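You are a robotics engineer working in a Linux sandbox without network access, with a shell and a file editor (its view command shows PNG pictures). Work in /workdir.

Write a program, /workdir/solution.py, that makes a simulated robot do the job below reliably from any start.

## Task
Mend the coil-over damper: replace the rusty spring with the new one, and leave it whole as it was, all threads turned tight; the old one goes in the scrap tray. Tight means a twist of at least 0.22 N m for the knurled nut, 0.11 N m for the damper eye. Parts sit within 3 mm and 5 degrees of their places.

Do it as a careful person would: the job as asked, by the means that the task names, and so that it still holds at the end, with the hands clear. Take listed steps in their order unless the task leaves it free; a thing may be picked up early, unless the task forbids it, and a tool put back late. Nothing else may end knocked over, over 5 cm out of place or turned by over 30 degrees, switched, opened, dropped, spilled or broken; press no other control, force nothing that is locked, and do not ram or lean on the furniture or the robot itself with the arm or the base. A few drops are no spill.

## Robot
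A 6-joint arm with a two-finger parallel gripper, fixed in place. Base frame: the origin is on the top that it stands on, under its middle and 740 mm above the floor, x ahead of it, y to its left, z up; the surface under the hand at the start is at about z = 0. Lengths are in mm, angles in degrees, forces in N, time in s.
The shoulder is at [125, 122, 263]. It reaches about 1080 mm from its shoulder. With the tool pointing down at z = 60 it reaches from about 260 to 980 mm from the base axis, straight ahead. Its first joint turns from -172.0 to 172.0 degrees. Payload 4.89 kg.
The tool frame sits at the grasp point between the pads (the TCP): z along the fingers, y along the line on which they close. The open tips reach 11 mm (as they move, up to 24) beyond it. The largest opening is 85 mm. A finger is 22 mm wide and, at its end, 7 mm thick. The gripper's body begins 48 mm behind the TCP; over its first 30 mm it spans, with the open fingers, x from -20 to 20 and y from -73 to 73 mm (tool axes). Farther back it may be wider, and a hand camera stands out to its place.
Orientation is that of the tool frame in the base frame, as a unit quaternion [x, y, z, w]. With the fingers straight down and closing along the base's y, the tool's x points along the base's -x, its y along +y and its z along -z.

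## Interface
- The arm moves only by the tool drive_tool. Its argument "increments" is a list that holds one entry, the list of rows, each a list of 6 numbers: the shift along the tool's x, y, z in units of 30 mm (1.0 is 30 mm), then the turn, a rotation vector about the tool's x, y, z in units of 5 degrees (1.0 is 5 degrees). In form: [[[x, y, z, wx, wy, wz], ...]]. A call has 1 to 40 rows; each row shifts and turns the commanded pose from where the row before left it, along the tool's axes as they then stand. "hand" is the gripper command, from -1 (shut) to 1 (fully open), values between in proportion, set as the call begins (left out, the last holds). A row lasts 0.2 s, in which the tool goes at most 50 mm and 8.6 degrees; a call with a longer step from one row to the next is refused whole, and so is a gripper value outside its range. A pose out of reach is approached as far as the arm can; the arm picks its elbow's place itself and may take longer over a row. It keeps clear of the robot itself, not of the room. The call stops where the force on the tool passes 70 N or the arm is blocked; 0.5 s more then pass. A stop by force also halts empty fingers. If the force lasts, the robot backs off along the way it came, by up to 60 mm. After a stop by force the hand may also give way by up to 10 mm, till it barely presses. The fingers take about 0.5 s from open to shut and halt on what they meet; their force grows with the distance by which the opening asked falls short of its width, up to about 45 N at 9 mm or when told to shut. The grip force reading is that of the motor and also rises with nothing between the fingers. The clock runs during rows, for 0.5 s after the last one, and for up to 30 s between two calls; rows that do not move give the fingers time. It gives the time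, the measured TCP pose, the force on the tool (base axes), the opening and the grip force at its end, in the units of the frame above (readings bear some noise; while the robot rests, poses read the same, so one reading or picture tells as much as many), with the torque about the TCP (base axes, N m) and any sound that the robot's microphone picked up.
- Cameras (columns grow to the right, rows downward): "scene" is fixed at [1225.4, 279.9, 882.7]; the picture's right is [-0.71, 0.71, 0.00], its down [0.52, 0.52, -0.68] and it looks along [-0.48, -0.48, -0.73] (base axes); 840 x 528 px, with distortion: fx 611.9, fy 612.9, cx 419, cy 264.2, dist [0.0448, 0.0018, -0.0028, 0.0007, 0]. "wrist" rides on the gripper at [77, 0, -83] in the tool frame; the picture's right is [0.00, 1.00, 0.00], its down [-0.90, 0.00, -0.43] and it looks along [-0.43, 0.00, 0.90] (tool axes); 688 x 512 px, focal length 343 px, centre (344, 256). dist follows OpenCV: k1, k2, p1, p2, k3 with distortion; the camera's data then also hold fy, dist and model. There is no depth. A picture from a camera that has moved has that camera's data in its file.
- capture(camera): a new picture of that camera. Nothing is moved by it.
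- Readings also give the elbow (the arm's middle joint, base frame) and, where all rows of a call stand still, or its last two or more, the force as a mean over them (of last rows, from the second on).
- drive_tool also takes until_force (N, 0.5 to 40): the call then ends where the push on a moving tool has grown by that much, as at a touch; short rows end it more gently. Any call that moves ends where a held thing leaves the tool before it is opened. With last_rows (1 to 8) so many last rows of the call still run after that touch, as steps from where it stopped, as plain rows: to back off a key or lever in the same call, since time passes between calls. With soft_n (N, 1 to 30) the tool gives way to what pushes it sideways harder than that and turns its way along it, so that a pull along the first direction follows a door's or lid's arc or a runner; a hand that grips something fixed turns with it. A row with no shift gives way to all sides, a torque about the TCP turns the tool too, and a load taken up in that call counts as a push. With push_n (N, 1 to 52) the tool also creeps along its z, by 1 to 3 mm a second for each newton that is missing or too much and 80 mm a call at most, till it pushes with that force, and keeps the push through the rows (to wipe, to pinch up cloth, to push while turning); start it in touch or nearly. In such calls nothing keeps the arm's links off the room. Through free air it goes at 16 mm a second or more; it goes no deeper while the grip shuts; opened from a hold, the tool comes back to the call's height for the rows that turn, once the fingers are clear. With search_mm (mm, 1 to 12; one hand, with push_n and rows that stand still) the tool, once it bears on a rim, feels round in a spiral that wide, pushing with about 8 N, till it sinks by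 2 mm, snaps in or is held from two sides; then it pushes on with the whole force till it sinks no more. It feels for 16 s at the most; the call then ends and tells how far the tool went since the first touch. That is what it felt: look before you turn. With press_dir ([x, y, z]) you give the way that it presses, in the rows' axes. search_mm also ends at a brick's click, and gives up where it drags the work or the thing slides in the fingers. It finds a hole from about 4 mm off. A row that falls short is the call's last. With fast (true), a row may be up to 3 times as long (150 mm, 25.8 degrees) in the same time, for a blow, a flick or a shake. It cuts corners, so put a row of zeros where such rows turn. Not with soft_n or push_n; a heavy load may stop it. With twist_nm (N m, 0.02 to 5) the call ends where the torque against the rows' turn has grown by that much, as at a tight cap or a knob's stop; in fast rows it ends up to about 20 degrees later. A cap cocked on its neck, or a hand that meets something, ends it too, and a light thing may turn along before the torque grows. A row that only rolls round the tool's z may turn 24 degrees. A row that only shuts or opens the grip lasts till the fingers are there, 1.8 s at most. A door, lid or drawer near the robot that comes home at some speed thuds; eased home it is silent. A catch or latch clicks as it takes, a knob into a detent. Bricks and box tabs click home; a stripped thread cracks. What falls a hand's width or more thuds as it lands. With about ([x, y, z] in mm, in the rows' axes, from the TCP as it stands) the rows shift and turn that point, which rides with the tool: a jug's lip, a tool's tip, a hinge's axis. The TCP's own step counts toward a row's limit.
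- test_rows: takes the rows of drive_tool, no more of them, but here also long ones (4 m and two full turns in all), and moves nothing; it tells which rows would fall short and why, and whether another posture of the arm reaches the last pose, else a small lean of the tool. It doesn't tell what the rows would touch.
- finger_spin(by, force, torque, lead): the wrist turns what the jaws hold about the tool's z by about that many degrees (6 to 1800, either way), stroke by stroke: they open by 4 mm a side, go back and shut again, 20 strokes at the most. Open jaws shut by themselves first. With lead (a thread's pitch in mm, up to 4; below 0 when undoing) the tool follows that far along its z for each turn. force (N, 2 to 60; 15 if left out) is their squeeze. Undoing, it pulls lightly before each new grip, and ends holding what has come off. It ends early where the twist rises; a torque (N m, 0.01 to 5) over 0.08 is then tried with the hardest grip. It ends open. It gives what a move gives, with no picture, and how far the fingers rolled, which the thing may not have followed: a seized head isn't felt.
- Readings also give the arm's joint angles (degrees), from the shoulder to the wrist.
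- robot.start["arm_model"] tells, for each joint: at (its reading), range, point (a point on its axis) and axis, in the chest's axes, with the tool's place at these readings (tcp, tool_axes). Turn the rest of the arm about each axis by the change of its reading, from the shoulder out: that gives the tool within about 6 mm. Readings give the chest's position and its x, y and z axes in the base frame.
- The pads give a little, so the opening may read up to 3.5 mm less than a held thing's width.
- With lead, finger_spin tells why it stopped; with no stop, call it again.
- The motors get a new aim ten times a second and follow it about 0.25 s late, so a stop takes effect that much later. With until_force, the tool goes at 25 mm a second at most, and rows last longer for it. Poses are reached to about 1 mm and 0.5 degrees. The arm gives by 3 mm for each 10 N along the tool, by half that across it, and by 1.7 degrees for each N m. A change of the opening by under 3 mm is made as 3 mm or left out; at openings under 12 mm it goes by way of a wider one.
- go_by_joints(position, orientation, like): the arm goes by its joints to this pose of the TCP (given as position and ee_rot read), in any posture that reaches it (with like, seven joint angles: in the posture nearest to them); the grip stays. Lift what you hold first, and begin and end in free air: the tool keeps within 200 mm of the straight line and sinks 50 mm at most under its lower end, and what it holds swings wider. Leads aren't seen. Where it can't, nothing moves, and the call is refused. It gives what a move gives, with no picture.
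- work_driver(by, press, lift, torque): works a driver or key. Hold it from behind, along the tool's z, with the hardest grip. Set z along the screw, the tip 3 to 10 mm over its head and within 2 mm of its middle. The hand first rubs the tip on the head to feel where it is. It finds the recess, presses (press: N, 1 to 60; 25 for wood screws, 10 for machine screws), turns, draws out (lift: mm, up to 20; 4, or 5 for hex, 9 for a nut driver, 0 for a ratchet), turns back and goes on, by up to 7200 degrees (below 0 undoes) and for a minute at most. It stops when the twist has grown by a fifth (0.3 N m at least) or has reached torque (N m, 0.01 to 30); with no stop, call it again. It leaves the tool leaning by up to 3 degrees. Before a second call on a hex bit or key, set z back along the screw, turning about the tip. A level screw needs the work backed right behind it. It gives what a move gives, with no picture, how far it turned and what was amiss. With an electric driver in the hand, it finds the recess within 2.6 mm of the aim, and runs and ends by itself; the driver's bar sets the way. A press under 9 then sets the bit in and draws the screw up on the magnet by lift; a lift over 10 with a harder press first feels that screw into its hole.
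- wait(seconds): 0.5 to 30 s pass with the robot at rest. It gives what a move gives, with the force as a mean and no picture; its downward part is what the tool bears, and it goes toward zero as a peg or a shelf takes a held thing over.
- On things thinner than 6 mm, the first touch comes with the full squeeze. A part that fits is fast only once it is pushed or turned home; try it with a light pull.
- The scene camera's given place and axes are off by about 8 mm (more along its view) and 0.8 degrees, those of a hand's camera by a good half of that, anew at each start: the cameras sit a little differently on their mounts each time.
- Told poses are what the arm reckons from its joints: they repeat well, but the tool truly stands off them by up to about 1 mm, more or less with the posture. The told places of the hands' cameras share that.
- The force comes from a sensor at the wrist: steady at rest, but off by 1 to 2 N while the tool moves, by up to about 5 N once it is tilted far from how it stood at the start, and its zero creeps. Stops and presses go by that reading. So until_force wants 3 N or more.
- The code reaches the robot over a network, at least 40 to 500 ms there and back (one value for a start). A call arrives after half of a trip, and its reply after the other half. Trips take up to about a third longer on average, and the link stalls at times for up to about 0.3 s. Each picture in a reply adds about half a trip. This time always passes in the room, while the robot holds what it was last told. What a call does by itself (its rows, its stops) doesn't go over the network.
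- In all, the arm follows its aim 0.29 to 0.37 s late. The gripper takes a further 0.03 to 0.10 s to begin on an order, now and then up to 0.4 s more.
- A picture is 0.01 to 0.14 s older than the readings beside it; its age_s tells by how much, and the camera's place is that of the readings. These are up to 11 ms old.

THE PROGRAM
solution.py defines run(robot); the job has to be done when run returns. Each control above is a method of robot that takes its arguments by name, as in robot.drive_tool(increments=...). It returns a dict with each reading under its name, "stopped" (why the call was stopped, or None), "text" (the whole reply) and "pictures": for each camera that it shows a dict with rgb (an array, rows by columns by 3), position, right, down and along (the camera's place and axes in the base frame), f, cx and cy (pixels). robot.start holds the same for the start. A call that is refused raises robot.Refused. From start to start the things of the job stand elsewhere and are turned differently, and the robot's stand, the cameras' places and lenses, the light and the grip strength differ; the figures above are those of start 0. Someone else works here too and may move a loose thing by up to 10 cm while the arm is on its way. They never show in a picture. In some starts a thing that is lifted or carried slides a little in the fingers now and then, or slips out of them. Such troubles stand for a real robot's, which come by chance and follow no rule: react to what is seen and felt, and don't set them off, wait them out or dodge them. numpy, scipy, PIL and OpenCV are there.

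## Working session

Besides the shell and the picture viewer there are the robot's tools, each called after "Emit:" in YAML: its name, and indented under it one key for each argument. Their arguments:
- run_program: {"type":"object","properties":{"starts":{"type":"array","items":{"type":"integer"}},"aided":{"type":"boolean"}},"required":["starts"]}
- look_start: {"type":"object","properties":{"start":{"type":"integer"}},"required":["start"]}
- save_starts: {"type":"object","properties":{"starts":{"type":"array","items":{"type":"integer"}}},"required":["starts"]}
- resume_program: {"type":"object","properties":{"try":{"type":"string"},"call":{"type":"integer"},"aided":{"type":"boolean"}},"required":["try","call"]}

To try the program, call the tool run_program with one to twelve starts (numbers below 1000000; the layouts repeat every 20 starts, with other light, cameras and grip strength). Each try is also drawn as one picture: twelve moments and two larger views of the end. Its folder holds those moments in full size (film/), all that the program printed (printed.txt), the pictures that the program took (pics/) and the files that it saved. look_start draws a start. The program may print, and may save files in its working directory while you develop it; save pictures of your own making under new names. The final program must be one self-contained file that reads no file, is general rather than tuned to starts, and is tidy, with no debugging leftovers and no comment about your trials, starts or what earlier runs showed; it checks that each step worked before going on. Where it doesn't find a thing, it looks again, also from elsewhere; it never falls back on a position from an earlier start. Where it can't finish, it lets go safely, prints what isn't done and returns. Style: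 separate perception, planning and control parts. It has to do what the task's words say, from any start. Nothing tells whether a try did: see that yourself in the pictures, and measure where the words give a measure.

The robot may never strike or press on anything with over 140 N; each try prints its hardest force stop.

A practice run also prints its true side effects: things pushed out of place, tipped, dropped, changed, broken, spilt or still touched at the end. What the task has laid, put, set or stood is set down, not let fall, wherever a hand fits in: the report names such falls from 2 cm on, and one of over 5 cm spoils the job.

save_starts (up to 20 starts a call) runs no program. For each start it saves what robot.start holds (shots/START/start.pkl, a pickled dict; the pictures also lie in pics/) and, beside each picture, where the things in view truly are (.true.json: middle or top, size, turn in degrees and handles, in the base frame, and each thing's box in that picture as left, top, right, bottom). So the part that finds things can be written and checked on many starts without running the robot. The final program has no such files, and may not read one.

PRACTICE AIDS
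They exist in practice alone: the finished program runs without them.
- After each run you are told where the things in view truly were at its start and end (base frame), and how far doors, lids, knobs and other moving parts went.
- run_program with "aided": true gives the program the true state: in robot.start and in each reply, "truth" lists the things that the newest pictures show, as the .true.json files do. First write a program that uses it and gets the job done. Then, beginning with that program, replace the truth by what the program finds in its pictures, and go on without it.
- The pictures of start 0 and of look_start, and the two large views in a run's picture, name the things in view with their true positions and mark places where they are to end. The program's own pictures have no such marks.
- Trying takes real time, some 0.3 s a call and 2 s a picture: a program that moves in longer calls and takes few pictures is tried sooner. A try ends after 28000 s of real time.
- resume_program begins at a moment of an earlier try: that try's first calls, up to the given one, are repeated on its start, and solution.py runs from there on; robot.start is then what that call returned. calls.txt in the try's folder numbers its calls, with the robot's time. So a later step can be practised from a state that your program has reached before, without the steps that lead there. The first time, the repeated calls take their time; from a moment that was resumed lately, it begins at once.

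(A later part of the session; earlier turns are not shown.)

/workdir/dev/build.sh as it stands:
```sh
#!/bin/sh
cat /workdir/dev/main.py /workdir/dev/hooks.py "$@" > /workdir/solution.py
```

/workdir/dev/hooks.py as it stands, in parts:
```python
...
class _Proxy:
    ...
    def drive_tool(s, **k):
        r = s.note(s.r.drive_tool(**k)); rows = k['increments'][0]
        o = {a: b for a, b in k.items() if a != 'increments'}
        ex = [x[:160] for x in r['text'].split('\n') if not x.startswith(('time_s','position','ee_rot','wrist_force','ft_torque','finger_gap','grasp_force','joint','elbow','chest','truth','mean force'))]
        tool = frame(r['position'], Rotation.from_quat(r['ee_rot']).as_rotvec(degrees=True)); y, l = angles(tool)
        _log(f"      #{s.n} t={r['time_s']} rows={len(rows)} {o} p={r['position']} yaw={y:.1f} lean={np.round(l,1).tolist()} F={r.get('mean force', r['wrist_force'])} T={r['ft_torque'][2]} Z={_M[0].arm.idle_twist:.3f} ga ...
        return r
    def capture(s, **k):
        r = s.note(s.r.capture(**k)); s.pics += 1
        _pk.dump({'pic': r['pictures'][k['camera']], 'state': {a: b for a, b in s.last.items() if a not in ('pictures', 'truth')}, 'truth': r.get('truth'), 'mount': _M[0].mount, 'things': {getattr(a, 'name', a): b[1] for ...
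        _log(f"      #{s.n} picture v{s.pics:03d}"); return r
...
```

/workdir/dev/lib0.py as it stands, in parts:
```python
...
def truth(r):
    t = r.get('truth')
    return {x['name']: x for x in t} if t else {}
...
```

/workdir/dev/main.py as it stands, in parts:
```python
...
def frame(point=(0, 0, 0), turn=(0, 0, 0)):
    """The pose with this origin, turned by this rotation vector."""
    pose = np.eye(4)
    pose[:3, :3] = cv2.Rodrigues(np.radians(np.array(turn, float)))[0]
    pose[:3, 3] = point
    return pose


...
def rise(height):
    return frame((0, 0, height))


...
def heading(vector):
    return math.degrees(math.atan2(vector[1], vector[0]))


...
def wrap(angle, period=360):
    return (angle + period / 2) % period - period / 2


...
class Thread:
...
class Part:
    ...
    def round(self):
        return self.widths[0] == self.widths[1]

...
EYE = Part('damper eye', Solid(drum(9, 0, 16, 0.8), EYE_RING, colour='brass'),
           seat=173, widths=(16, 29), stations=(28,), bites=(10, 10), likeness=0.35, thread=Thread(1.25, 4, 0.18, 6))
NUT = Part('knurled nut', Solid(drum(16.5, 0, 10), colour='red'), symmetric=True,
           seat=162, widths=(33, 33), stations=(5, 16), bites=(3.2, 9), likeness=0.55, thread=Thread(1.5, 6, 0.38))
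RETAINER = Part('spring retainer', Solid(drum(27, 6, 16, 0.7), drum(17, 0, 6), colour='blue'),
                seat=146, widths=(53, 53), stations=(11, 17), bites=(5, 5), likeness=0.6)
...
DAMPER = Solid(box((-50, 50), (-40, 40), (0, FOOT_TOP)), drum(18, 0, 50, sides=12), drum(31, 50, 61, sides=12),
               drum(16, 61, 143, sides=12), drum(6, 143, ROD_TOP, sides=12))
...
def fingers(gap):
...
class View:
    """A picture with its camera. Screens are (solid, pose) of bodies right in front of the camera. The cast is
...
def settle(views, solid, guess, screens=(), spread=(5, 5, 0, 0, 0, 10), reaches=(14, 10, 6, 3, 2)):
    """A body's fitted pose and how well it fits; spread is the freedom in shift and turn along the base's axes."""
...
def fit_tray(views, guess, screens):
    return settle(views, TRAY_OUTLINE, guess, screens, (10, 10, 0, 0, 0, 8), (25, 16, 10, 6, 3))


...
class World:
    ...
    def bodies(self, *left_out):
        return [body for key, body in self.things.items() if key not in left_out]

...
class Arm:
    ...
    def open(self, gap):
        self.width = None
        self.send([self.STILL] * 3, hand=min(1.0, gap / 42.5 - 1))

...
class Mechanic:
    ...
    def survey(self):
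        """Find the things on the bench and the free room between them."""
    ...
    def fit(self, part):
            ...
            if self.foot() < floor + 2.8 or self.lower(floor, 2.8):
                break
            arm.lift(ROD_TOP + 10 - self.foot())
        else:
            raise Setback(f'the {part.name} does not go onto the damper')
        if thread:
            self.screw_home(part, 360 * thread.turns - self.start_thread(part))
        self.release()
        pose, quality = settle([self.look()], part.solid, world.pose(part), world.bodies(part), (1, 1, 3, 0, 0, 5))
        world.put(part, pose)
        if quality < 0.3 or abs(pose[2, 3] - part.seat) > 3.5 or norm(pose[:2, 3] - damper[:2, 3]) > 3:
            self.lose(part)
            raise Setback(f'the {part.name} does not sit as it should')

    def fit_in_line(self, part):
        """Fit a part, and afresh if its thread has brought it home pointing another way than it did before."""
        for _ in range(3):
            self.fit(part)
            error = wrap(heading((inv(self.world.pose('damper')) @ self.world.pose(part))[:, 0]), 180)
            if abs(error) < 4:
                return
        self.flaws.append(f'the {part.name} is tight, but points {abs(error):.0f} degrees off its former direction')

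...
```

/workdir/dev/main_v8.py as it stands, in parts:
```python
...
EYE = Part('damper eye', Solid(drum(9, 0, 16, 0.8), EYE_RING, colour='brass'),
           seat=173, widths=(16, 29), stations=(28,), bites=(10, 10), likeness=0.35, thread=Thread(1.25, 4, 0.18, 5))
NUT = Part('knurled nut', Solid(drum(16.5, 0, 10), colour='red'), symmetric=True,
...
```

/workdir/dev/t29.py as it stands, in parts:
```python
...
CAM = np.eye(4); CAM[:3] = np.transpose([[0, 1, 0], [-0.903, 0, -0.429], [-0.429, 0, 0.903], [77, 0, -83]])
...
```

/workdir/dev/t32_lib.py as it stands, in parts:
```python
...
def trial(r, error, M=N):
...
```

View /workdir/dev/ends042.png

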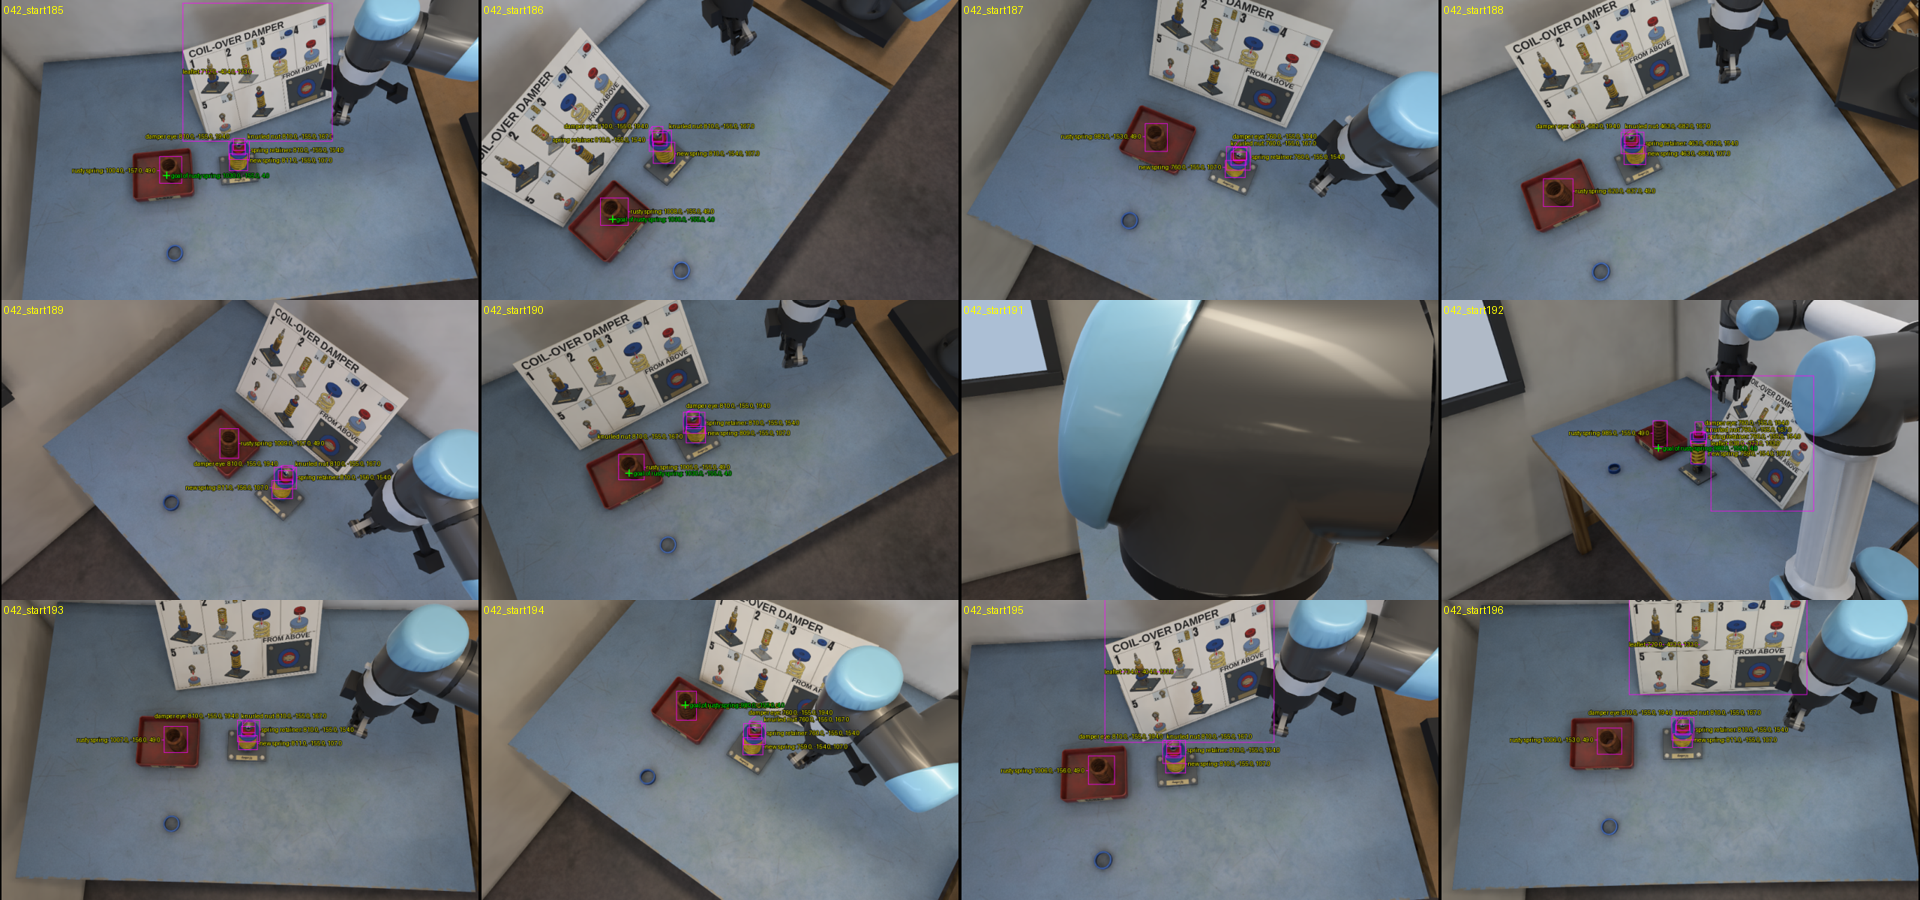

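View /workdir/runs/042_start191/film.png

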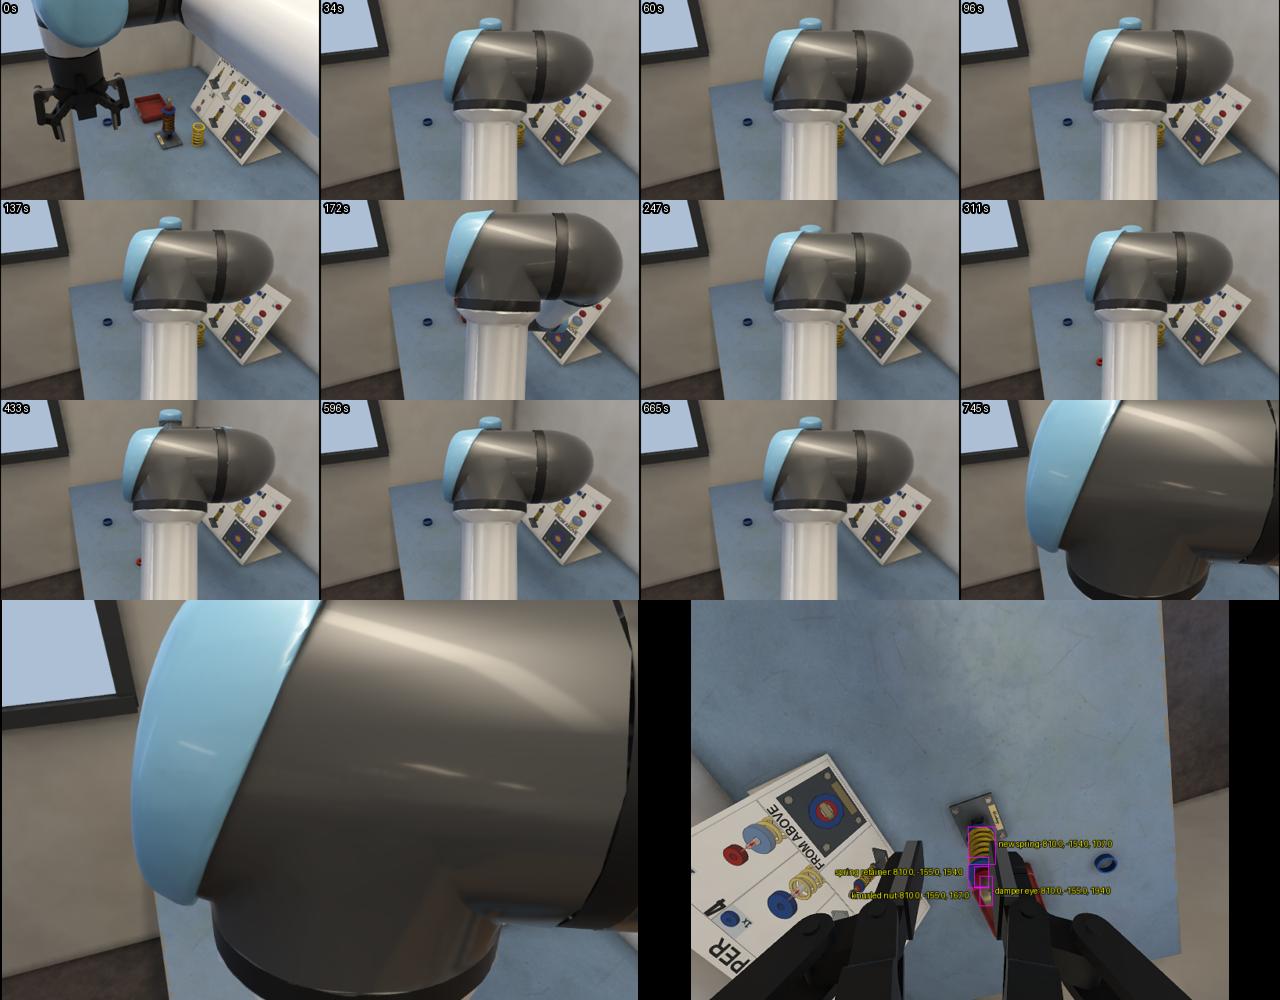

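```bash
cd /workdir; cat > solution.py <<'EOF'
def run(robot):
    robot.drive_tool(increments=[[[0] * 6] * 4], hand=1.0)
    for t in robot.capture(camera='wrist').get('truth', []):
        print({k: v for k, v in t.items() if k != 'box'})
EOF
```

```text
(no output)
```

Emit:
resume_program:
  try: "042_start189"
  call: 396
  aided: true

```text
start 189: the program ran to its end; ended at 756 s after 2 calls; force stops 0; side effects: none; picture: runs/043_start189/film.png
truly, at the start (base frame, mm): new spring middle [856.0, -249.0, 45.0], turned -123.0 degrees; spring retainer middle [810.0, -155.0, 154.0], turned 180.0 degrees; knurled nut middle [810.0, -155.0, 167.0], turned 180.0 degrees; damper eye middle [810.0, -155.0, 194.0], turned 180.0 degrees; rusty spring middle [810.0, -155.0, 107.0], turned 180.0 degrees; scrap tray top [1030.0, -155.0, 4.0], turned 180.0 degrees
truly, at the end (base frame, mm): new spring middle [811.0, -156.0, 107.0], turned -135.0 degrees; spring retainer middle [810.0, -156.0, 154.0], turned 164.0 degrees; knurled nut middle [810.0, -155.0, 167.0], turned -79.0 degrees; damper eye middle [810.0, -155.0, 194.0], turned 175.0 degrees; rusty spring middle [1009.0, -157.0, 49.0], turned -180.0 degrees; scrap tray top [1030.0, -155.0, 4.0], turned 180.0 degrees
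{'name': 'new spring', 'centre': [811.0, -156.0, 107.0], 'size': [53.0, 53.0, 91.0], 'yaw': -135.0, 'tilt': 0, 'foot_top_z': [61.0, 153.0]}
{'name': 'spring retainer', 'centre': [810.0, -156.0, 154.0], 'size': [54.0, 54.0, 16.0], 'yaw': 164.0, 'tilt': 0, 'foot_top_z': [146.0, 162.0]}
{'name': 'knurled nut', 'centre': [810.0, -155.0, 167.0], 'size': [34.0, 34.0, 10.0], 'yaw': -79.0, 'tilt': 0, 'foot_top_z': [162.0, 172.0]}
{'name': 'damper eye', 'centre': [810.0, -155.0, 194.0], 'size': [29.0, 18.0, 42.0], 'yaw': 175.0, 'tilt': 0, 'foot_top_z': [173.0, 216.0]}
{'name': 'rusty spring', 'centre': [1009.0, -157.0, 49.0], 'size': [53.0, 53.0, 91.0], 'yaw': -180.0, 'tilt': 0, 'foot_top_z': [3.0, 95.0]}
{'name': 'scrap tray', 'top': [1030.0, -155.0, 4.0], 'size': [164.0, 134.0], 'yaw': 180.0}
```

Emit:
resume_program:
  try: "042_start191"
  call: 387
  aided: true

```text
start 191: the program ran to its end; ended at 747 s after 2 calls; force stops 0; side effects: none; picture: runs/044_start191/film.png
truly, at the start (base frame, mm): new spring middle [747.0, -263.0, 45.0], turned 128.0 degrees; spring retainer middle [810.0, -155.0, 154.0], turned 180.0 degrees; knurled nut middle [810.0, -155.0, 167.0], turned -180.0 degrees; damper eye middle [810.0, -155.0, 194.0], turned 180.0 degrees; rusty spring middle [810.0, -155.0, 107.0], turned 180.0 degrees; scrap tray top [1030.0, -155.0, 4.0], turned 180.0 degrees
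truly, at the end (base frame, mm): new spring middle [810.0, -154.0, 107.0], turned 125.0 degrees; spring retainer middle [810.0, -155.0, 154.0], turned 165.0 degrees; knurled nut middle [810.0, -155.0, 167.0], turned -76.0 degrees; damper eye middle [810.0, -155.0, 194.0], turned -177.0 degrees; rusty spring middle [1006.0, -153.0, 49.0], turned -179.0 degrees
{'name': 'new spring', 'centre': [810.0, -154.0, 107.0], 'size': [53.0, 53.0, 91.0], 'yaw': 125.0, 'tilt': 0, 'foot_top_z': [61.0, 153.0]}
{'name': 'spring retainer', 'centre': [810.0, -155.0, 154.0], 'size': [54.0, 54.0, 16.0], 'yaw': 165.0, 'tilt': 0, 'foot_top_z': [146.0, 162.0]}
{'name': 'knurled nut', 'centre': [810.0, -155.0, 167.0], 'size': [34.0, 34.0, 10.0], 'yaw': -76.0, 'tilt': 0, 'foot_top_z': [162.0, 172.0]}
{'name': 'damper eye', 'centre': [810.0, -155.0, 194.0], 'size': [29.0, 18.0, 42.0], 'yaw': -177.0, 'tilt': 0, 'foot_top_z': [173.0, 216.0]}
{'name': 'rusty spring', 'centre': [1006.0, -153.0, 49.0], 'size': [53.0, 53.0, 91.0], 'yaw': -179.0, 'tilt': 0, 'foot_top_z': [3.0, 95.0]}
{'name': 'scrap tray', 'top': [1030.0, -155.0, 4.0], 'size': [164.0, 134.0], 'yaw': -180.0}
```

```bash
cd /workdir; cp dev/main_v14.py solution.py; md5sum solution.py
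```

```text
1f1cf12272b40ca9690adfceada53102  solution.py
```

```bash
cd /workdir; md5sum solution.py; cat > dev/t44.py <<'EOF'
"""The eye's final direction: survey's, the tool's and the picture's estimates against the truth."""
import sys; sys.path.insert(0, 'dev')
from t32_lib import *
true = dict(zip(range(173, 197), [1, -2, 0, -1, -1, -2, -2, 0, 0, -2, 2, -1, -1, 1, -3, -2, -5, -1, 3, -1, 1, 0, 0, -1]))
for s, err in true.items():
    r = glob.glob(f'runs/04[12]_start{s}')[0]
    try: things, mount = trial(r, np.eye(4))
    except Exception as e: print(s, e); continue
    D = things['damper']; y0 = 135 if s in (177, 188) else 180
    for f in sorted(glob.glob(r + '/pics/*_wrist.png'))[::-1]:
        p = pic(f); c = np.eye(4); c[:3] = np.transpose([p[key] for key in ('right', 'down', 'along', 'position')]); tool = c @ inv(CAM)
        if norm(tool[:2, 3] - D[:2, 3]) < 5 and tool[2, 3] < 280: break
    ty = wrap(heading(tool[:, 1]) - 90 - y0, 180)
    v = N.View(p, [(fingers(32), tool)], mount)
    guess = frame((*D[:2, 3], EYE.seat), (0, 0, y0 + ty))
    pose, q = settle([v], EYE.solid, guess, [(part.solid, D @ rise(part.seat)) for part in (NUT, RETAINER)], (1, 1, 3, 0, 0, 5))
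    sy, vy = wrap(heading(D[:, 0]) - y0, 180), wrap(heading(pose[:, 0]) - y0, 180)
    print(s, f'true {err:3d}  survey {sy:5.1f}  tool {ty:5.1f}  picture {vy:5.1f} (q {q:.2f})  program sees {vy - sy:5.1f}  by tool {ty - sy:5.1f}', flush=True)
EOF
python3 dev/t44.py
```

```text
1f1cf12272b40ca9690adfceada53102  solution.py
173 true   1  survey   0.4  tool   0.7  picture   2.1 (q 0.69)  program sees   1.8  by tool   0.3
174 true  -2  survey  -1.3  tool  -3.3  picture  -3.1 (q 0.70)  program sees  -1.7  by tool  -2.0
175 true   0  survey  -0.4  tool  -0.2  picture   0.5 (q 0.70)  program sees   0.9  by tool   0.2
176 true  -1  survey  -1.4  tool  -2.3  picture  -1.9 (q 0.67)  program sees  -0.6  by tool  -0.9
177 true  -1  survey  -1.1  tool  -0.8  picture  -0.7 (q 0.67)  program sees   0.4  by tool   0.3
178 true  -2  survey  -0.1  tool  -3.0  picture  -2.4 (q 0.70)  program sees  -2.3  by tool  -2.9
179 true  -2  survey  -1.0  tool  -2.7  picture  -4.5 (q 0.57)  program sees  -3.5  by tool  -1.8
180 true   0  survey  -0.6  tool  -1.6  picture  -3.5 (q 0.61)  program sees  -2.9  by tool  -1.0
181 true   0  survey  -0.9  tool  -1.0  picture  -1.1 (q 0.65)  program sees  -0.2  by tool  -0.2
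182 true  -2  survey   0.4  tool  -2.9  picture   0.5 (q 0.59)  program sees   0.2  by tool  -3.2
183 true   2  survey  -0.5  tool   1.0  picture   0.6 (q 0.71)  program sees   1.1  by tool   1.5
184 true  -1  survey  -0.3  tool  -2.4  picture  -1.3 (q 0.71)  program sees  -1.0  by tool  -2.0
185 true  -1  survey  -0.6  tool  -1.8  picture  -1.9 (q 0.67)  program sees  -1.3  by tool  -1.2
186 true   1  survey  -0.7  tool  -0.1  picture   0.4 (q 0.71)  program sees   1.1  by tool   0.6
187 true  -3  survey  -0.0  tool  -4.3  picture  -3.1 (q 0.69)  program sees  -3.1  by tool  -4.3
188 true  -2  survey  -0.3  tool  -2.5  picture  -1.9 (q 0.63)  program sees  -1.6  by tool  -2.2
189 true  -5  survey  -0.7  tool  -6.6  picture  -4.8 (q 0.69)  program sees  -4.2  by tool  -5.9
190 true  -1  survey  -1.5  tool  -1.9  picture  -1.6 (q 0.67)  program sees  -0.1  by tool  -0.3
191 true   3  survey  -0.1  tool   1.9  picture   2.0 (q 0.64)  program sees   2.1  by tool   2.0
192 true  -1  survey  -0.0  tool  -1.7  picture  -0.7 (q 0.71)  program sees  -0.7  by tool  -1.7
193 true   1  survey  -0.7  tool  -0.6  picture   0.1 (q 0.70)  program sees   0.8  by tool   0.1
194 true   0  survey  -0.5  tool  -1.4  picture  -1.4 (q 0.68)  program sees  -0.9  by tool  -0.9
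195 true   0  survey  -0.7  tool  -1.1  picture  -0.5 (q 0.69)  program sees   0.2  by tool  -0.4
196 true  -1  survey  -0.3  tool  -2.2  picture  -0.2 (q 0.65)  program sees   0.1  by tool  -1.9
```

```bash
cd /workdir; cat > dev/t45.py <<'EOF'
import sys; sys.path.insert(0, 'dev')
from t32_lib import *
for s in (183, 193, 189, 187):
    r = glob.glob(f'runs/04[12]_start{s}')[0]; out = []
    for f in sorted(glob.glob(r + '/pics/*_wrist.png'))[-13:]:
        p = pic(f); c = np.eye(4); c[:3] = np.transpose([p[key] for key in ('right', 'down', 'along', 'position')]); tool = c @ inv(CAM)
        out.append((f[-13:-10], round(tool[2, 3]), round(wrap(heading(tool[:, 1]) - 90, 180), 1)))
    print(s, out)
EOF
python3 dev/t45.py
python3 - <<'EOF'
s = open('/workdir/dev/main.py').read()
for a, b in (("world.bodies(part), (1, 1, 3, 0, 0, 5))", "world.bodies(part), (1, 1, 3, 0, 0, 0))"),
             ("            if abs(error) < 4:\n", "            if abs(error) < 3.4:\n"),
             ("Thread(1.25, 4, 0.18, 6)", "Thread(1.25, 4, 0.18, 5)")):
    assert s.count(a) == 1; s = s.replace(a, b)
open('/workdir/dev/main.py', 'w').write(s)
EOF
diff dev/main.py dev/main_v14.py
```

```text
183 [('374', 80, 1.4), ('377', 43, -0.3), ('380', 67, -0.3), ('383', 259, -6.5), ('385', 234, -6.5), ('461', 255, -6.3), ('525', 240, -43.0), ('528', 259, -6.1), ('530', 234, -6.1), ('602', 255, 1.0), ('605', 330, -22.0), ('607', 330, 47.7), ('609', 330, 87.8)]
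193 [('286', 241, -40.0), ('288', 217, -39.5), ('350', 219, -75.5), ('353', 80, -29.5), ('356', 43, -29.9), ('359', 68, -29.9), ('362', 260, -6.3), ('364', 234, -6.3), ('450', 256, -14.6), ('521', 239, -39.8), ('524', 259, -6.6), ('526', 234, -6.6), ('605', 256, -0.6)]
189 [('271', 214, -30.9), ('274', 44, -15.3), ('277', 24, -14.8), ('281', 49, -14.8), ('284', 241, -40.1), ('286', 216, -40.1), ('348', 219, -71.1), ('352', 80, 1.0), ('355', 41, -0.0), ('358', 66, -0.1), ('361', 258, -6.4), ('363', 232, -6.4), ('446', 255, -6.6)]
187 [('272', 215, -29.8), ('275', 46, -15.0), ('279', 25, -15.0), ('282', 50, -15.0), ('285', 243, -41.4), ('287', 217, -41.4), ('367', 220, 83.6), ('370', 80, 0.2), ('373', 42, 0.1), ('376', 67, 0.1), ('380', 258, -5.8), ('382', 232, -5.8), ('465', 254, -4.3)]
225c225
<            seat=173, widths=(16, 29), stations=(28,), bites=(10, 10), likeness=0.35, thread=Thread(1.25, 4, 0.18, 5))
---
>            seat=173, widths=(16, 29), stations=(28,), bites=(10, 10), likeness=0.35, thread=Thread(1.25, 4, 0.18, 6))
1619c1619
<         pose, quality = settle([self.look()], part.solid, world.pose(part), world.bodies(part), (1, 1, 3, 0, 0, 0))
---
>         pose, quality = settle([self.look()], part.solid, world.pose(part), world.bodies(part), (1, 1, 3, 0, 0, 5))
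1630c1630
<             if abs(error) < 3.4:
---
>             if abs(error) < 4:
```

```bash
cd /workdir; cp dev/main.py dev/main_v15.py; cp dev/main.py solution.py; md5sum solution.py; python3 -c "import solution"; awk 'length > 120' solution.py | wc -l
```

```text
95c26df1f0e7964475f6a6ba8d50ea06  solution.py
0
```

Emit:
run_program:
  starts: [197,198,199,200,201,202,203,204,205,206,207,208]

```text
start 197: the program ran to its end; ended at 777 s after 410 calls; force stops 0; side effects: none; picture: runs/045_start197/film.png
truly, at the start (base frame, mm): new spring middle [317.0, -496.0, 45.0], turned -144.0 degrees; spring retainer middle [463.0, -682.0, 154.0], turned 135.0 degrees; knurled nut middle [463.0, -682.0, 167.0], turned 135.0 degrees; damper eye middle [463.0, -682.0, 194.0], turned 135.0 degrees; rusty spring middle [463.0, -682.0, 107.0], turned 135.0 degrees; scrap tray top [619.0, -838.0, 4.0], turned 135.0 degrees
truly, at the end (base frame, mm): new spring middle [463.0, -683.0, 107.0], turned -157.0 degrees; spring retainer middle [464.0, -682.0, 154.0], turned 135.0 degrees; knurled nut middle [463.0, -682.0, 167.0], turned -118.0 degrees; damper eye middle [463.0, -682.0, 194.0], turned 134.0 degrees; rusty spring middle [619.0, -839.0, 49.0], turned 165.0 degrees
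The damper is mended and the rusty spring is scrapped.

start 198: the program ran to its end; ended at 678 s after 394 calls; force stops 0; side effects: none; picture: runs/045_start198/film.png
truly, at the start (base frame, mm): new spring middle [760.0, -32.0, 45.0], turned -16.0 degrees; spring retainer middle [810.0, -205.0, 154.0], turned 180.0 degrees; knurled nut middle [810.0, -205.0, 167.0], turned -180.0 degrees; damper eye middle [810.0, -205.0, 194.0], turned 180.0 degrees; rusty spring middle [810.0, -205.0, 107.0], turned 180.0 degrees; scrap tray top [1030.0, -205.0, 4.0], turned 180.0 degrees
truly, at the end (base frame, mm): new spring middle [811.0, -205.0, 107.0], turned -31.0 degrees; spring retainer middle [810.0, -205.0, 154.0], turned 165.0 degrees; knurled nut middle [810.0, -205.0, 167.0], turned -59.0 degrees; damper eye middle [810.0, -205.0, 194.0], turned -179.0 degrees; rusty spring middle [1032.0, -206.0, 49.0], turned -134.0 degrees; scrap tray top [1030.0, -205.0, 4.0], turned 180.0 degrees
The damper is mended and the rusty spring is scrapped.

start 199: the program ran to its end; ended at 718 s after 388 calls; force stops 0; side effects: none; picture: runs/045_start199/film.png
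truly, at the start (base frame, mm): new spring middle [814.0, -69.0, 45.0], turned -93.0 degrees; spring retainer middle [760.0, -255.0, 154.0], turned 180.0 degrees; knurled nut middle [760.0, -255.0, 167.0], turned -180.0 degrees; damper eye middle [760.0, -255.0, 194.0], turned 180.0 degrees; rusty spring middle [760.0, -255.0, 107.0], turned 180.0 degrees; scrap tray top [980.0, -255.0, 4.0], turned 180.0 degrees
truly, at the end (base frame, mm): new spring middle [760.0, -255.0, 107.0], turned -104.0 degrees; spring retainer middle [760.0, -255.0, 154.0], turned 180.0 degrees; knurled nut middle [760.0, -255.0, 167.0], turned -41.0 degrees; damper eye middle [760.0, -255.0, 194.0], turned -178.0 degrees; rusty spring middle [982.0, -253.0, 49.0], turned 180.0 degrees; scrap tray top [980.0, -255.0, 4.0], turned -180.0 degrees
The damper is mended and the rusty spring is scrapped.

start 200: the program ran to its end; ended at 880 s after 407 calls; force stops 0; side effects: none; picture: runs/045_start200/film.png
truly, at the start (base frame, mm): new spring middle [620.0, -234.0, 45.0], turned -122.0 degrees; spring retainer middle [810.0, -155.0, 154.0], turned 180.0 degrees; knurled nut middle [810.0, -155.0, 167.0], turned -180.0 degrees; damper eye middle [810.0, -155.0, 194.0], turned 180.0 degrees; rusty spring middle [810.0, -155.0, 107.0], turned 180.0 degrees; scrap tray top [1030.0, -155.0, 4.0], turned 180.0 degrees
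truly, at the end (base frame, mm): new spring middle [811.0, -155.0, 107.0], turned -121.0 degrees; spring retainer middle [810.0, -155.0, 154.0], turned 165.0 degrees; knurled nut middle [810.0, -155.0, 167.0], turned -61.0 degrees; damper eye middle [810.0, -155.0, 194.0], turned 178.0 degrees; rusty spring middle [1008.0, -157.0, 49.0], turned 180.0 degrees
The damper is mended and the rusty spring is scrapped.

start 201: the program ran to its end; ended at 815 s after 412 calls; force stops 0; side effects: none; picture: runs/045_start201/film.png
truly, at the start (base frame, mm): new spring middle [873.0, -232.0, 45.0], turned 87.0 degrees; spring retainer middle [810.0, -155.0, 154.0], turned 180.0 degrees; knurled nut middle [810.0, -155.0, 167.0], turned -180.0 degrees; damper eye middle [810.0, -155.0, 194.0], turned 180.0 degrees; rusty spring middle [810.0, -155.0, 107.0], turned 180.0 degrees; scrap tray top [1030.0, -155.0, 4.0], turned 180.0 degrees
truly, at the end (base frame, mm): new spring middle [810.0, -154.0, 107.0], turned 56.0 degrees; spring retainer middle [810.0, -155.0, 154.0], turned 165.0 degrees; knurled nut middle [810.0, -155.0, 167.0], turned -78.0 degrees; damper eye middle [810.0, -155.0, 194.0], turned -178.0 degrees; rusty spring middle [1008.0, -156.0, 49.0], turned -179.0 degrees; scrap tray top [1030.0, -155.0, 4.0], turned -180.0 degrees
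Setback: the part slipped out of the fingers.
The damper is mended and the rusty spring is scrapped.

start 202: the program ran to its end; ended at 719 s after 391 calls; force stops 0; side effects: none; picture: runs/045_start202/film.png
truly, at the start (base frame, mm): new spring middle [726.0, -62.0, 45.0], turned -7.0 degrees; spring retainer middle [810.0, -155.0, 154.0], turned 180.0 degrees; knurled nut middle [810.0, -155.0, 167.0], turned 180.0 degrees; damper eye middle [810.0, -155.0, 194.0], turned 180.0 degrees; rusty spring middle [810.0, -155.0, 107.0], turned 180.0 degrees; scrap tray top [1030.0, -155.0, 4.0], turned 180.0 degrees
truly, at the end (base frame, mm): new spring middle [809.0, -156.0, 107.0], turned -24.0 degrees; spring retainer middle [810.0, -156.0, 154.0], turned 163.0 degrees; knurled nut middle [810.0, -155.0, 167.0], turned -88.0 degrees; damper eye middle [810.0, -155.0, 194.0], turned -179.0 degrees; rusty spring middle [1006.0, -155.0, 49.0], turned -180.0 degrees
The damper is mended and the rusty spring is scrapped.

start 203: the program ran to its end; ended at 848 s after 418 calls; force stops 0; side effects: none; picture: runs/045_start203/film.png
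truly, at the start (base frame, mm): new spring middle [688.0, -204.0, 45.0], turned 62.0 degrees; spring retainer middle [810.0, -205.0, 154.0], turned 180.0 degrees; knurled nut middle [810.0, -205.0, 167.0], turned -180.0 degrees; damper eye middle [810.0, -205.0, 194.0], turned 180.0 degrees; rusty spring middle [810.0, -205.0, 107.0], turned 180.0 degrees; scrap tray top [1030.0, -205.0, 4.0], turned 180.0 degrees
truly, at the end (base frame, mm): new spring middle [810.0, -205.0, 107.0], turned 64.0 degrees; spring retainer middle [810.0, -205.0, 154.0], turned 165.0 degrees; knurled nut middle [810.0, -205.0, 167.0], turned -59.0 degrees; damper eye middle [810.0, -205.0, 194.0], turned -179.0 degrees; rusty spring middle [1033.0, -205.0, 49.0], turned -135.0 degrees
Setback: the part slipped out of the fingers.
The damper is mended and the rusty spring is scrapped.

start 204: the program ran to its end; ended at 800 s after 396 calls; force stops 0; side effects: none; picture: runs/045_start204/film.png
truly, at the start (base frame, mm): new spring middle [574.0, -364.0, 45.0], turned 57.0 degrees; spring retainer middle [760.0, -155.0, 154.0], turned 180.0 degrees; knurled nut middle [760.0, -155.0, 167.0], turned 180.0 degrees; damper eye middle [760.0, -155.0, 194.0], turned 180.0 degrees; rusty spring middle [760.0, -155.0, 107.0], turned 180.0 degrees; scrap tray top [980.0, -155.0, 4.0], turned 180.0 degrees
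truly, at the end (base frame, mm): new spring middle [760.0, -155.0, 107.0], turned 68.0 degrees; spring retainer middle [760.0, -155.0, 154.0], turned 165.0 degrees; knurled nut middle [760.0, -155.0, 167.0], turned -100.0 degrees; damper eye middle [760.0, -155.0, 194.0], turned 179.0 degrees; rusty spring middle [982.0, -156.0, 49.0], turned -179.0 degrees
The damper is mended and the rusty spring is scrapped.

start 205: the program ran to its end; ended at 921 s after 448 calls; force stops 0; side effects: none; picture: runs/045_start205/film.png
truly, at the start (base frame, mm): new spring middle [680.0, -186.0, 45.0], turned 88.0 degrees; spring retainer middle [810.0, -155.0, 154.0], turned 180.0 degrees; knurled nut middle [810.0, -155.0, 167.0], turned -180.0 degrees; damper eye middle [810.0, -155.0, 194.0], turned 180.0 degrees; rusty spring middle [810.0, -155.0, 107.0], turned 180.0 degrees; scrap tray top [1030.0, -155.0, 4.0], turned 180.0 degrees
truly, at the end (base frame, mm): new spring middle [810.0, -156.0, 107.0], turned -144.0 degrees; spring retainer middle [810.0, -155.0, 154.0], turned 164.0 degrees; knurled nut middle [810.0, -155.0, 167.0], turned -59.0 degrees; damper eye middle [810.0, -155.0, 194.0], turned 179.0 degrees; rusty spring middle [1006.0, -155.0, 49.0], turned -163.0 degrees; scrap tray top [1030.0, -155.0, 4.0], turned -180.0 degrees
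Setback: the part slipped out of the fingers.
Setback: the part slipped out of the fingers.
The damper is mended and the rusty spring is scrapped.

start 206: the program ran to its end; ended at 679 s after 394 calls; force stops 0; side effects: none; picture: runs/045_start206/film.png
truly, at the start (base frame, mm): new spring middle [652.0, -124.0, 45.0], turned 157.0 degrees; spring retainer middle [810.0, -155.0, 154.0], turned 180.0 degrees; knurled nut middle [810.0, -155.0, 167.0], turned -180.0 degrees; damper eye middle [810.0, -155.0, 194.0], turned 180.0 degrees; rusty spring middle [810.0, -155.0, 107.0], turned 180.0 degrees; scrap tray top [1030.0, -155.0, 4.0], turned 180.0 degrees
truly, at the end (base frame, mm): new spring middle [810.0, -155.0, 107.0], turned 153.0 degrees; spring retainer middle [810.0, -155.0, 154.0], turned 180.0 degrees; knurled nut middle [810.0, -155.0, 167.0], turned -110.0 degrees; damper eye middle [810.0, -155.0, 194.0], turned 180.0 degrees; rusty spring middle [1007.0, -155.0, 49.0], turned -180.0 degrees; scrap tray top [1030.0, -155.0, 4.0], turned -180.0 degrees
The damper is mended and the rusty spring is scrapped.

start 207: the program ran to its end; ended at 974 s after 453 calls; force stops 0; side effects: none; picture: runs/045_start207/film.png
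truly, at the start (base frame, mm): new spring middle [631.0, -202.0, 45.0], turned 86.0 degrees; spring retainer middle [760.0, -155.0, 154.0], turned 180.0 degrees; knurled nut middle [760.0, -155.0, 167.0], turned 180.0 degrees; damper eye middle [760.0, -155.0, 194.0], turned 180.0 degrees; rusty spring middle [760.0, -155.0, 107.0], turned 180.0 degrees; scrap tray top [980.0, -155.0, 4.0], turned 180.0 degrees
truly, at the end (base frame, mm): new spring middle [760.0, -156.0, 107.0], turned 48.0 degrees; spring retainer middle [760.0, -155.0, 154.0], turned 142.0 degrees; knurled nut middle [760.0, -155.0, 167.0], turned -78.0 degrees; damper eye middle [760.0, -155.0, 194.0], turned -180.0 degrees; rusty spring middle [982.0, -155.0, 49.0], turned -179.0 degrees; scrap tray top [980.0, -155.0, 4.0], turned 180.0 degrees
Setback: the part slipped out of the fingers.
Setback: the part slipped out of the fingers.
The damper is mended and the rusty spring is scrapped.

start 208: the program ran to its end; ended at 757 s after 412 calls; force stops 0; side effects: none; picture: runs/045_start208/film.png
truly, at the start (base frame, mm): new spring middle [265.0, -485.0, 45.0], turned -49.0 degrees; spring retainer middle [463.0, -682.0, 154.0], turned 135.0 degrees; knurled nut middle [463.0, -682.0, 167.0], turned 135.0 degrees; damper eye middle [463.0, -682.0, 194.0], turned 135.0 degrees; rusty spring middle [463.0, -682.0, 107.0], turned 135.0 degrees; scrap tray top [619.0, -838.0, 4.0], turned 135.0 degrees
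truly, at the end (base frame, mm): new spring middle [463.0, -682.0, 107.0], turned -62.0 degrees; spring retainer middle [463.0, -682.0, 154.0], turned 135.0 degrees; knurled nut middle [463.0, -682.0, 167.0], turned -151.0 degrees; damper eye middle [463.0, -682.0, 194.0], turned 133.0 degrees; rusty spring middle [620.0, -840.0, 49.0], turned 165.0 degrees
The damper is mended and the rusty spring is scrapped.
```

```bash
cd /workdir; md5sum solution.py dev/main_v15.py runs/045_start208/solution.py; python3 - <<'EOF'
from PIL import Image, ImageDraw
import glob
fs = sorted(glob.glob('runs/045_start*/film.png'))
W = Image.new('RGB', (4 * 480, 3 * 300))
for i, f in enumerate(fs):
    im = Image.open(f).convert('RGB').crop((0, 600, 640, 1000)).resize((480, 300))
    ImageDraw.Draw(im).text((4, 4), f.split('/')[1], fill='yellow')
    W.paste(im, (i % 4 * 480, i // 4 * 300))
W.save('dev/ends045.png')
EOF
cat > dev/t46.py <<'EOF'
"""Where the tray is in each try's last wrist pictures, against the survey."""
import sys; sys.path.insert(0, 'dev')
from t32_lib import *
for r in sorted(glob.glob('runs/045_start*')):
    things, mount = trial(r, np.eye(4)); T = things['tray']
    for f in sorted(glob.glob(r + '/pics/*_wrist.png'))[::-1]:
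        p = pic(f); c = np.eye(4); c[:3] = np.transpose([p[key] for key in ('right', 'down', 'along', 'position')])
        v = N.View(p, [(fingers(g), c @ inv(CAM)) for g in (85, 50, 25)], mount)
        pose, q = fit_tray([v], T, [(DAMPER, things['damper'])])
        if q > 0.85: print(r, f[-13:-10], 'of', len(open(r + '/calls.txt').readlines()), (pose[:2, 3] - T[:2, 3]).round(1), round(wrap(heading(pose[:, 0]) - heading(T[:, 0]), 180), 1), round(q, 2)); break
EOF
python3 dev/t46.py
```

```text
95c26df1f0e7964475f6a6ba8d50ea06  solution.py
95c26df1f0e7964475f6a6ba8d50ea06  dev/main_v15.py
95c26df1f0e7964475f6a6ba8d50ea06  runs/045_start208/solution.py
runs/045_start197 461 of 410 [3.2 0.3] 0.3 0.92
runs/045_start198 444 of 394 [ 2.5 -1.8] 0.0 0.95
runs/045_start199 438 of 388 [ 2.8 -1.4] 0.4 1.0
runs/045_start200 366 of 407 [0.9 0.7] 0.2 0.94
runs/045_start201 461 of 412 [-0.3 -0.6] 0.0 0.95
runs/045_start202 441 of 391 [3.2 2.2] 0.3 0.92
runs/045_start203 468 of 418 [-0.5  0.1] 0.3 0.96
runs/045_start204 447 of 396 [3.1 2.5] 0.1 0.95
runs/045_start205 500 of 448 [ 0.9 -0.2] 0.2 0.96
runs/045_start206 443 of 394 [2.3 2.6] -0.1 0.92
runs/045_start207 504 of 453 [1.8 0.1] 0.4 0.86
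runs/045_start208 462 of 412 [ 4.1 -0.1] 0.2 1.0
```

View /workdir/dev/ends045.png

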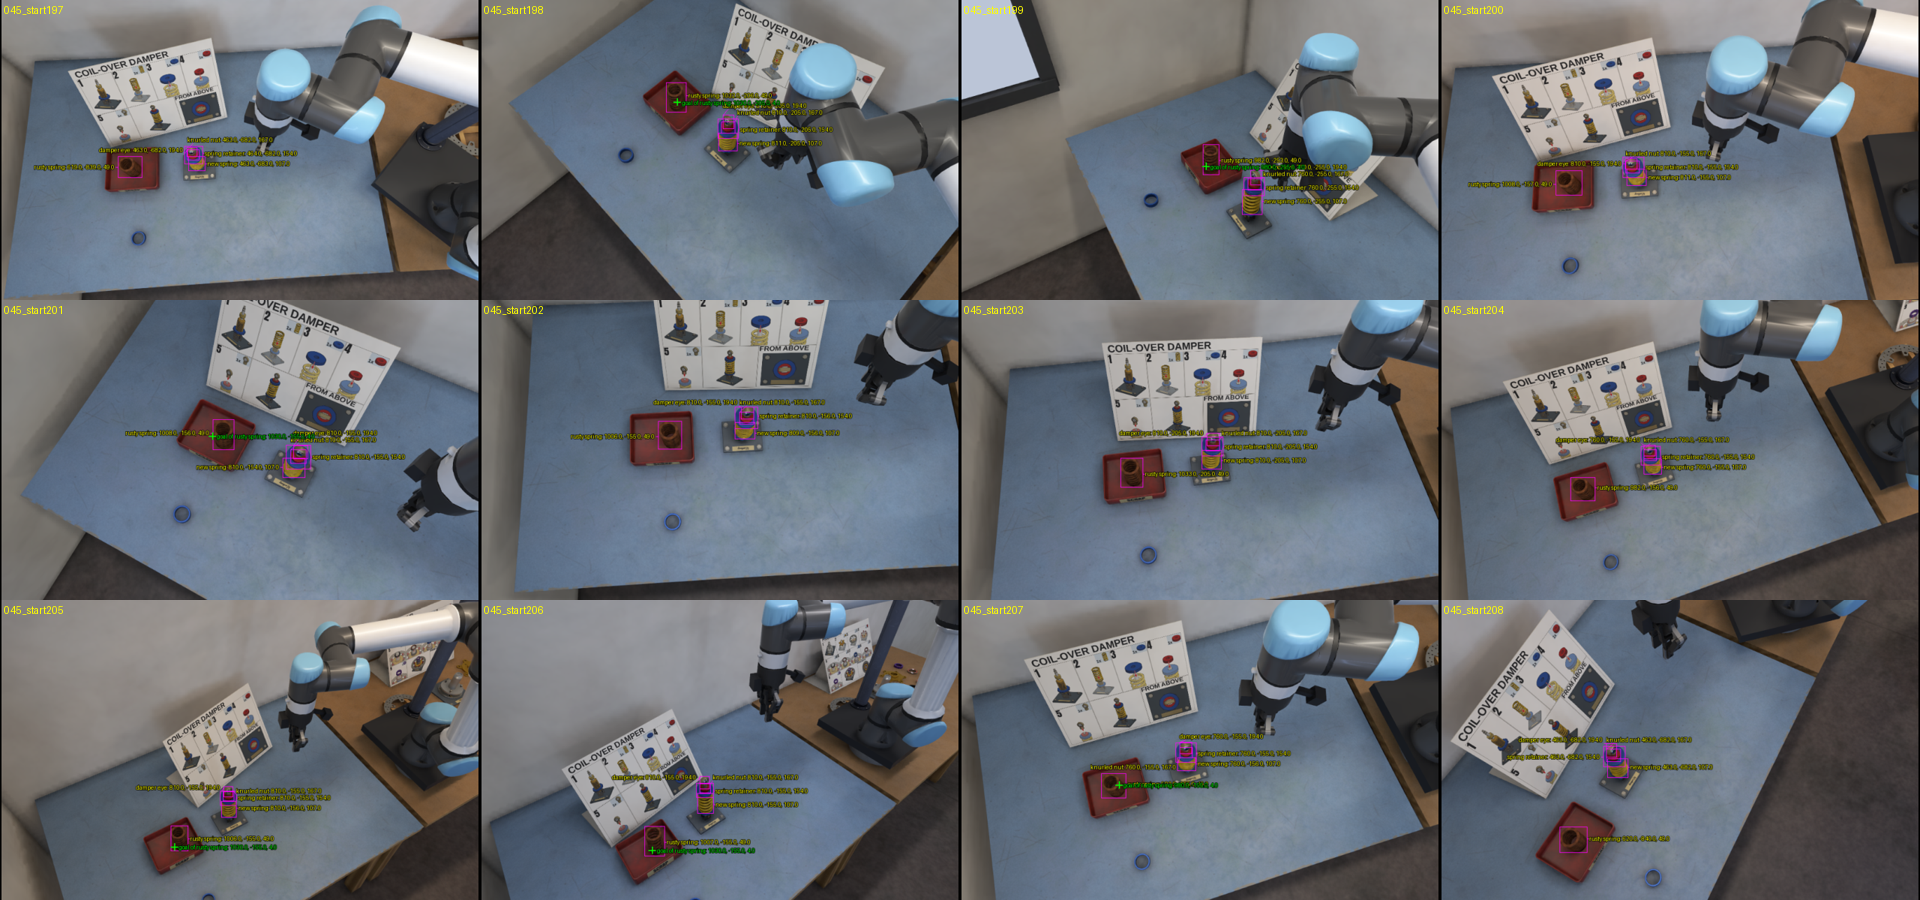

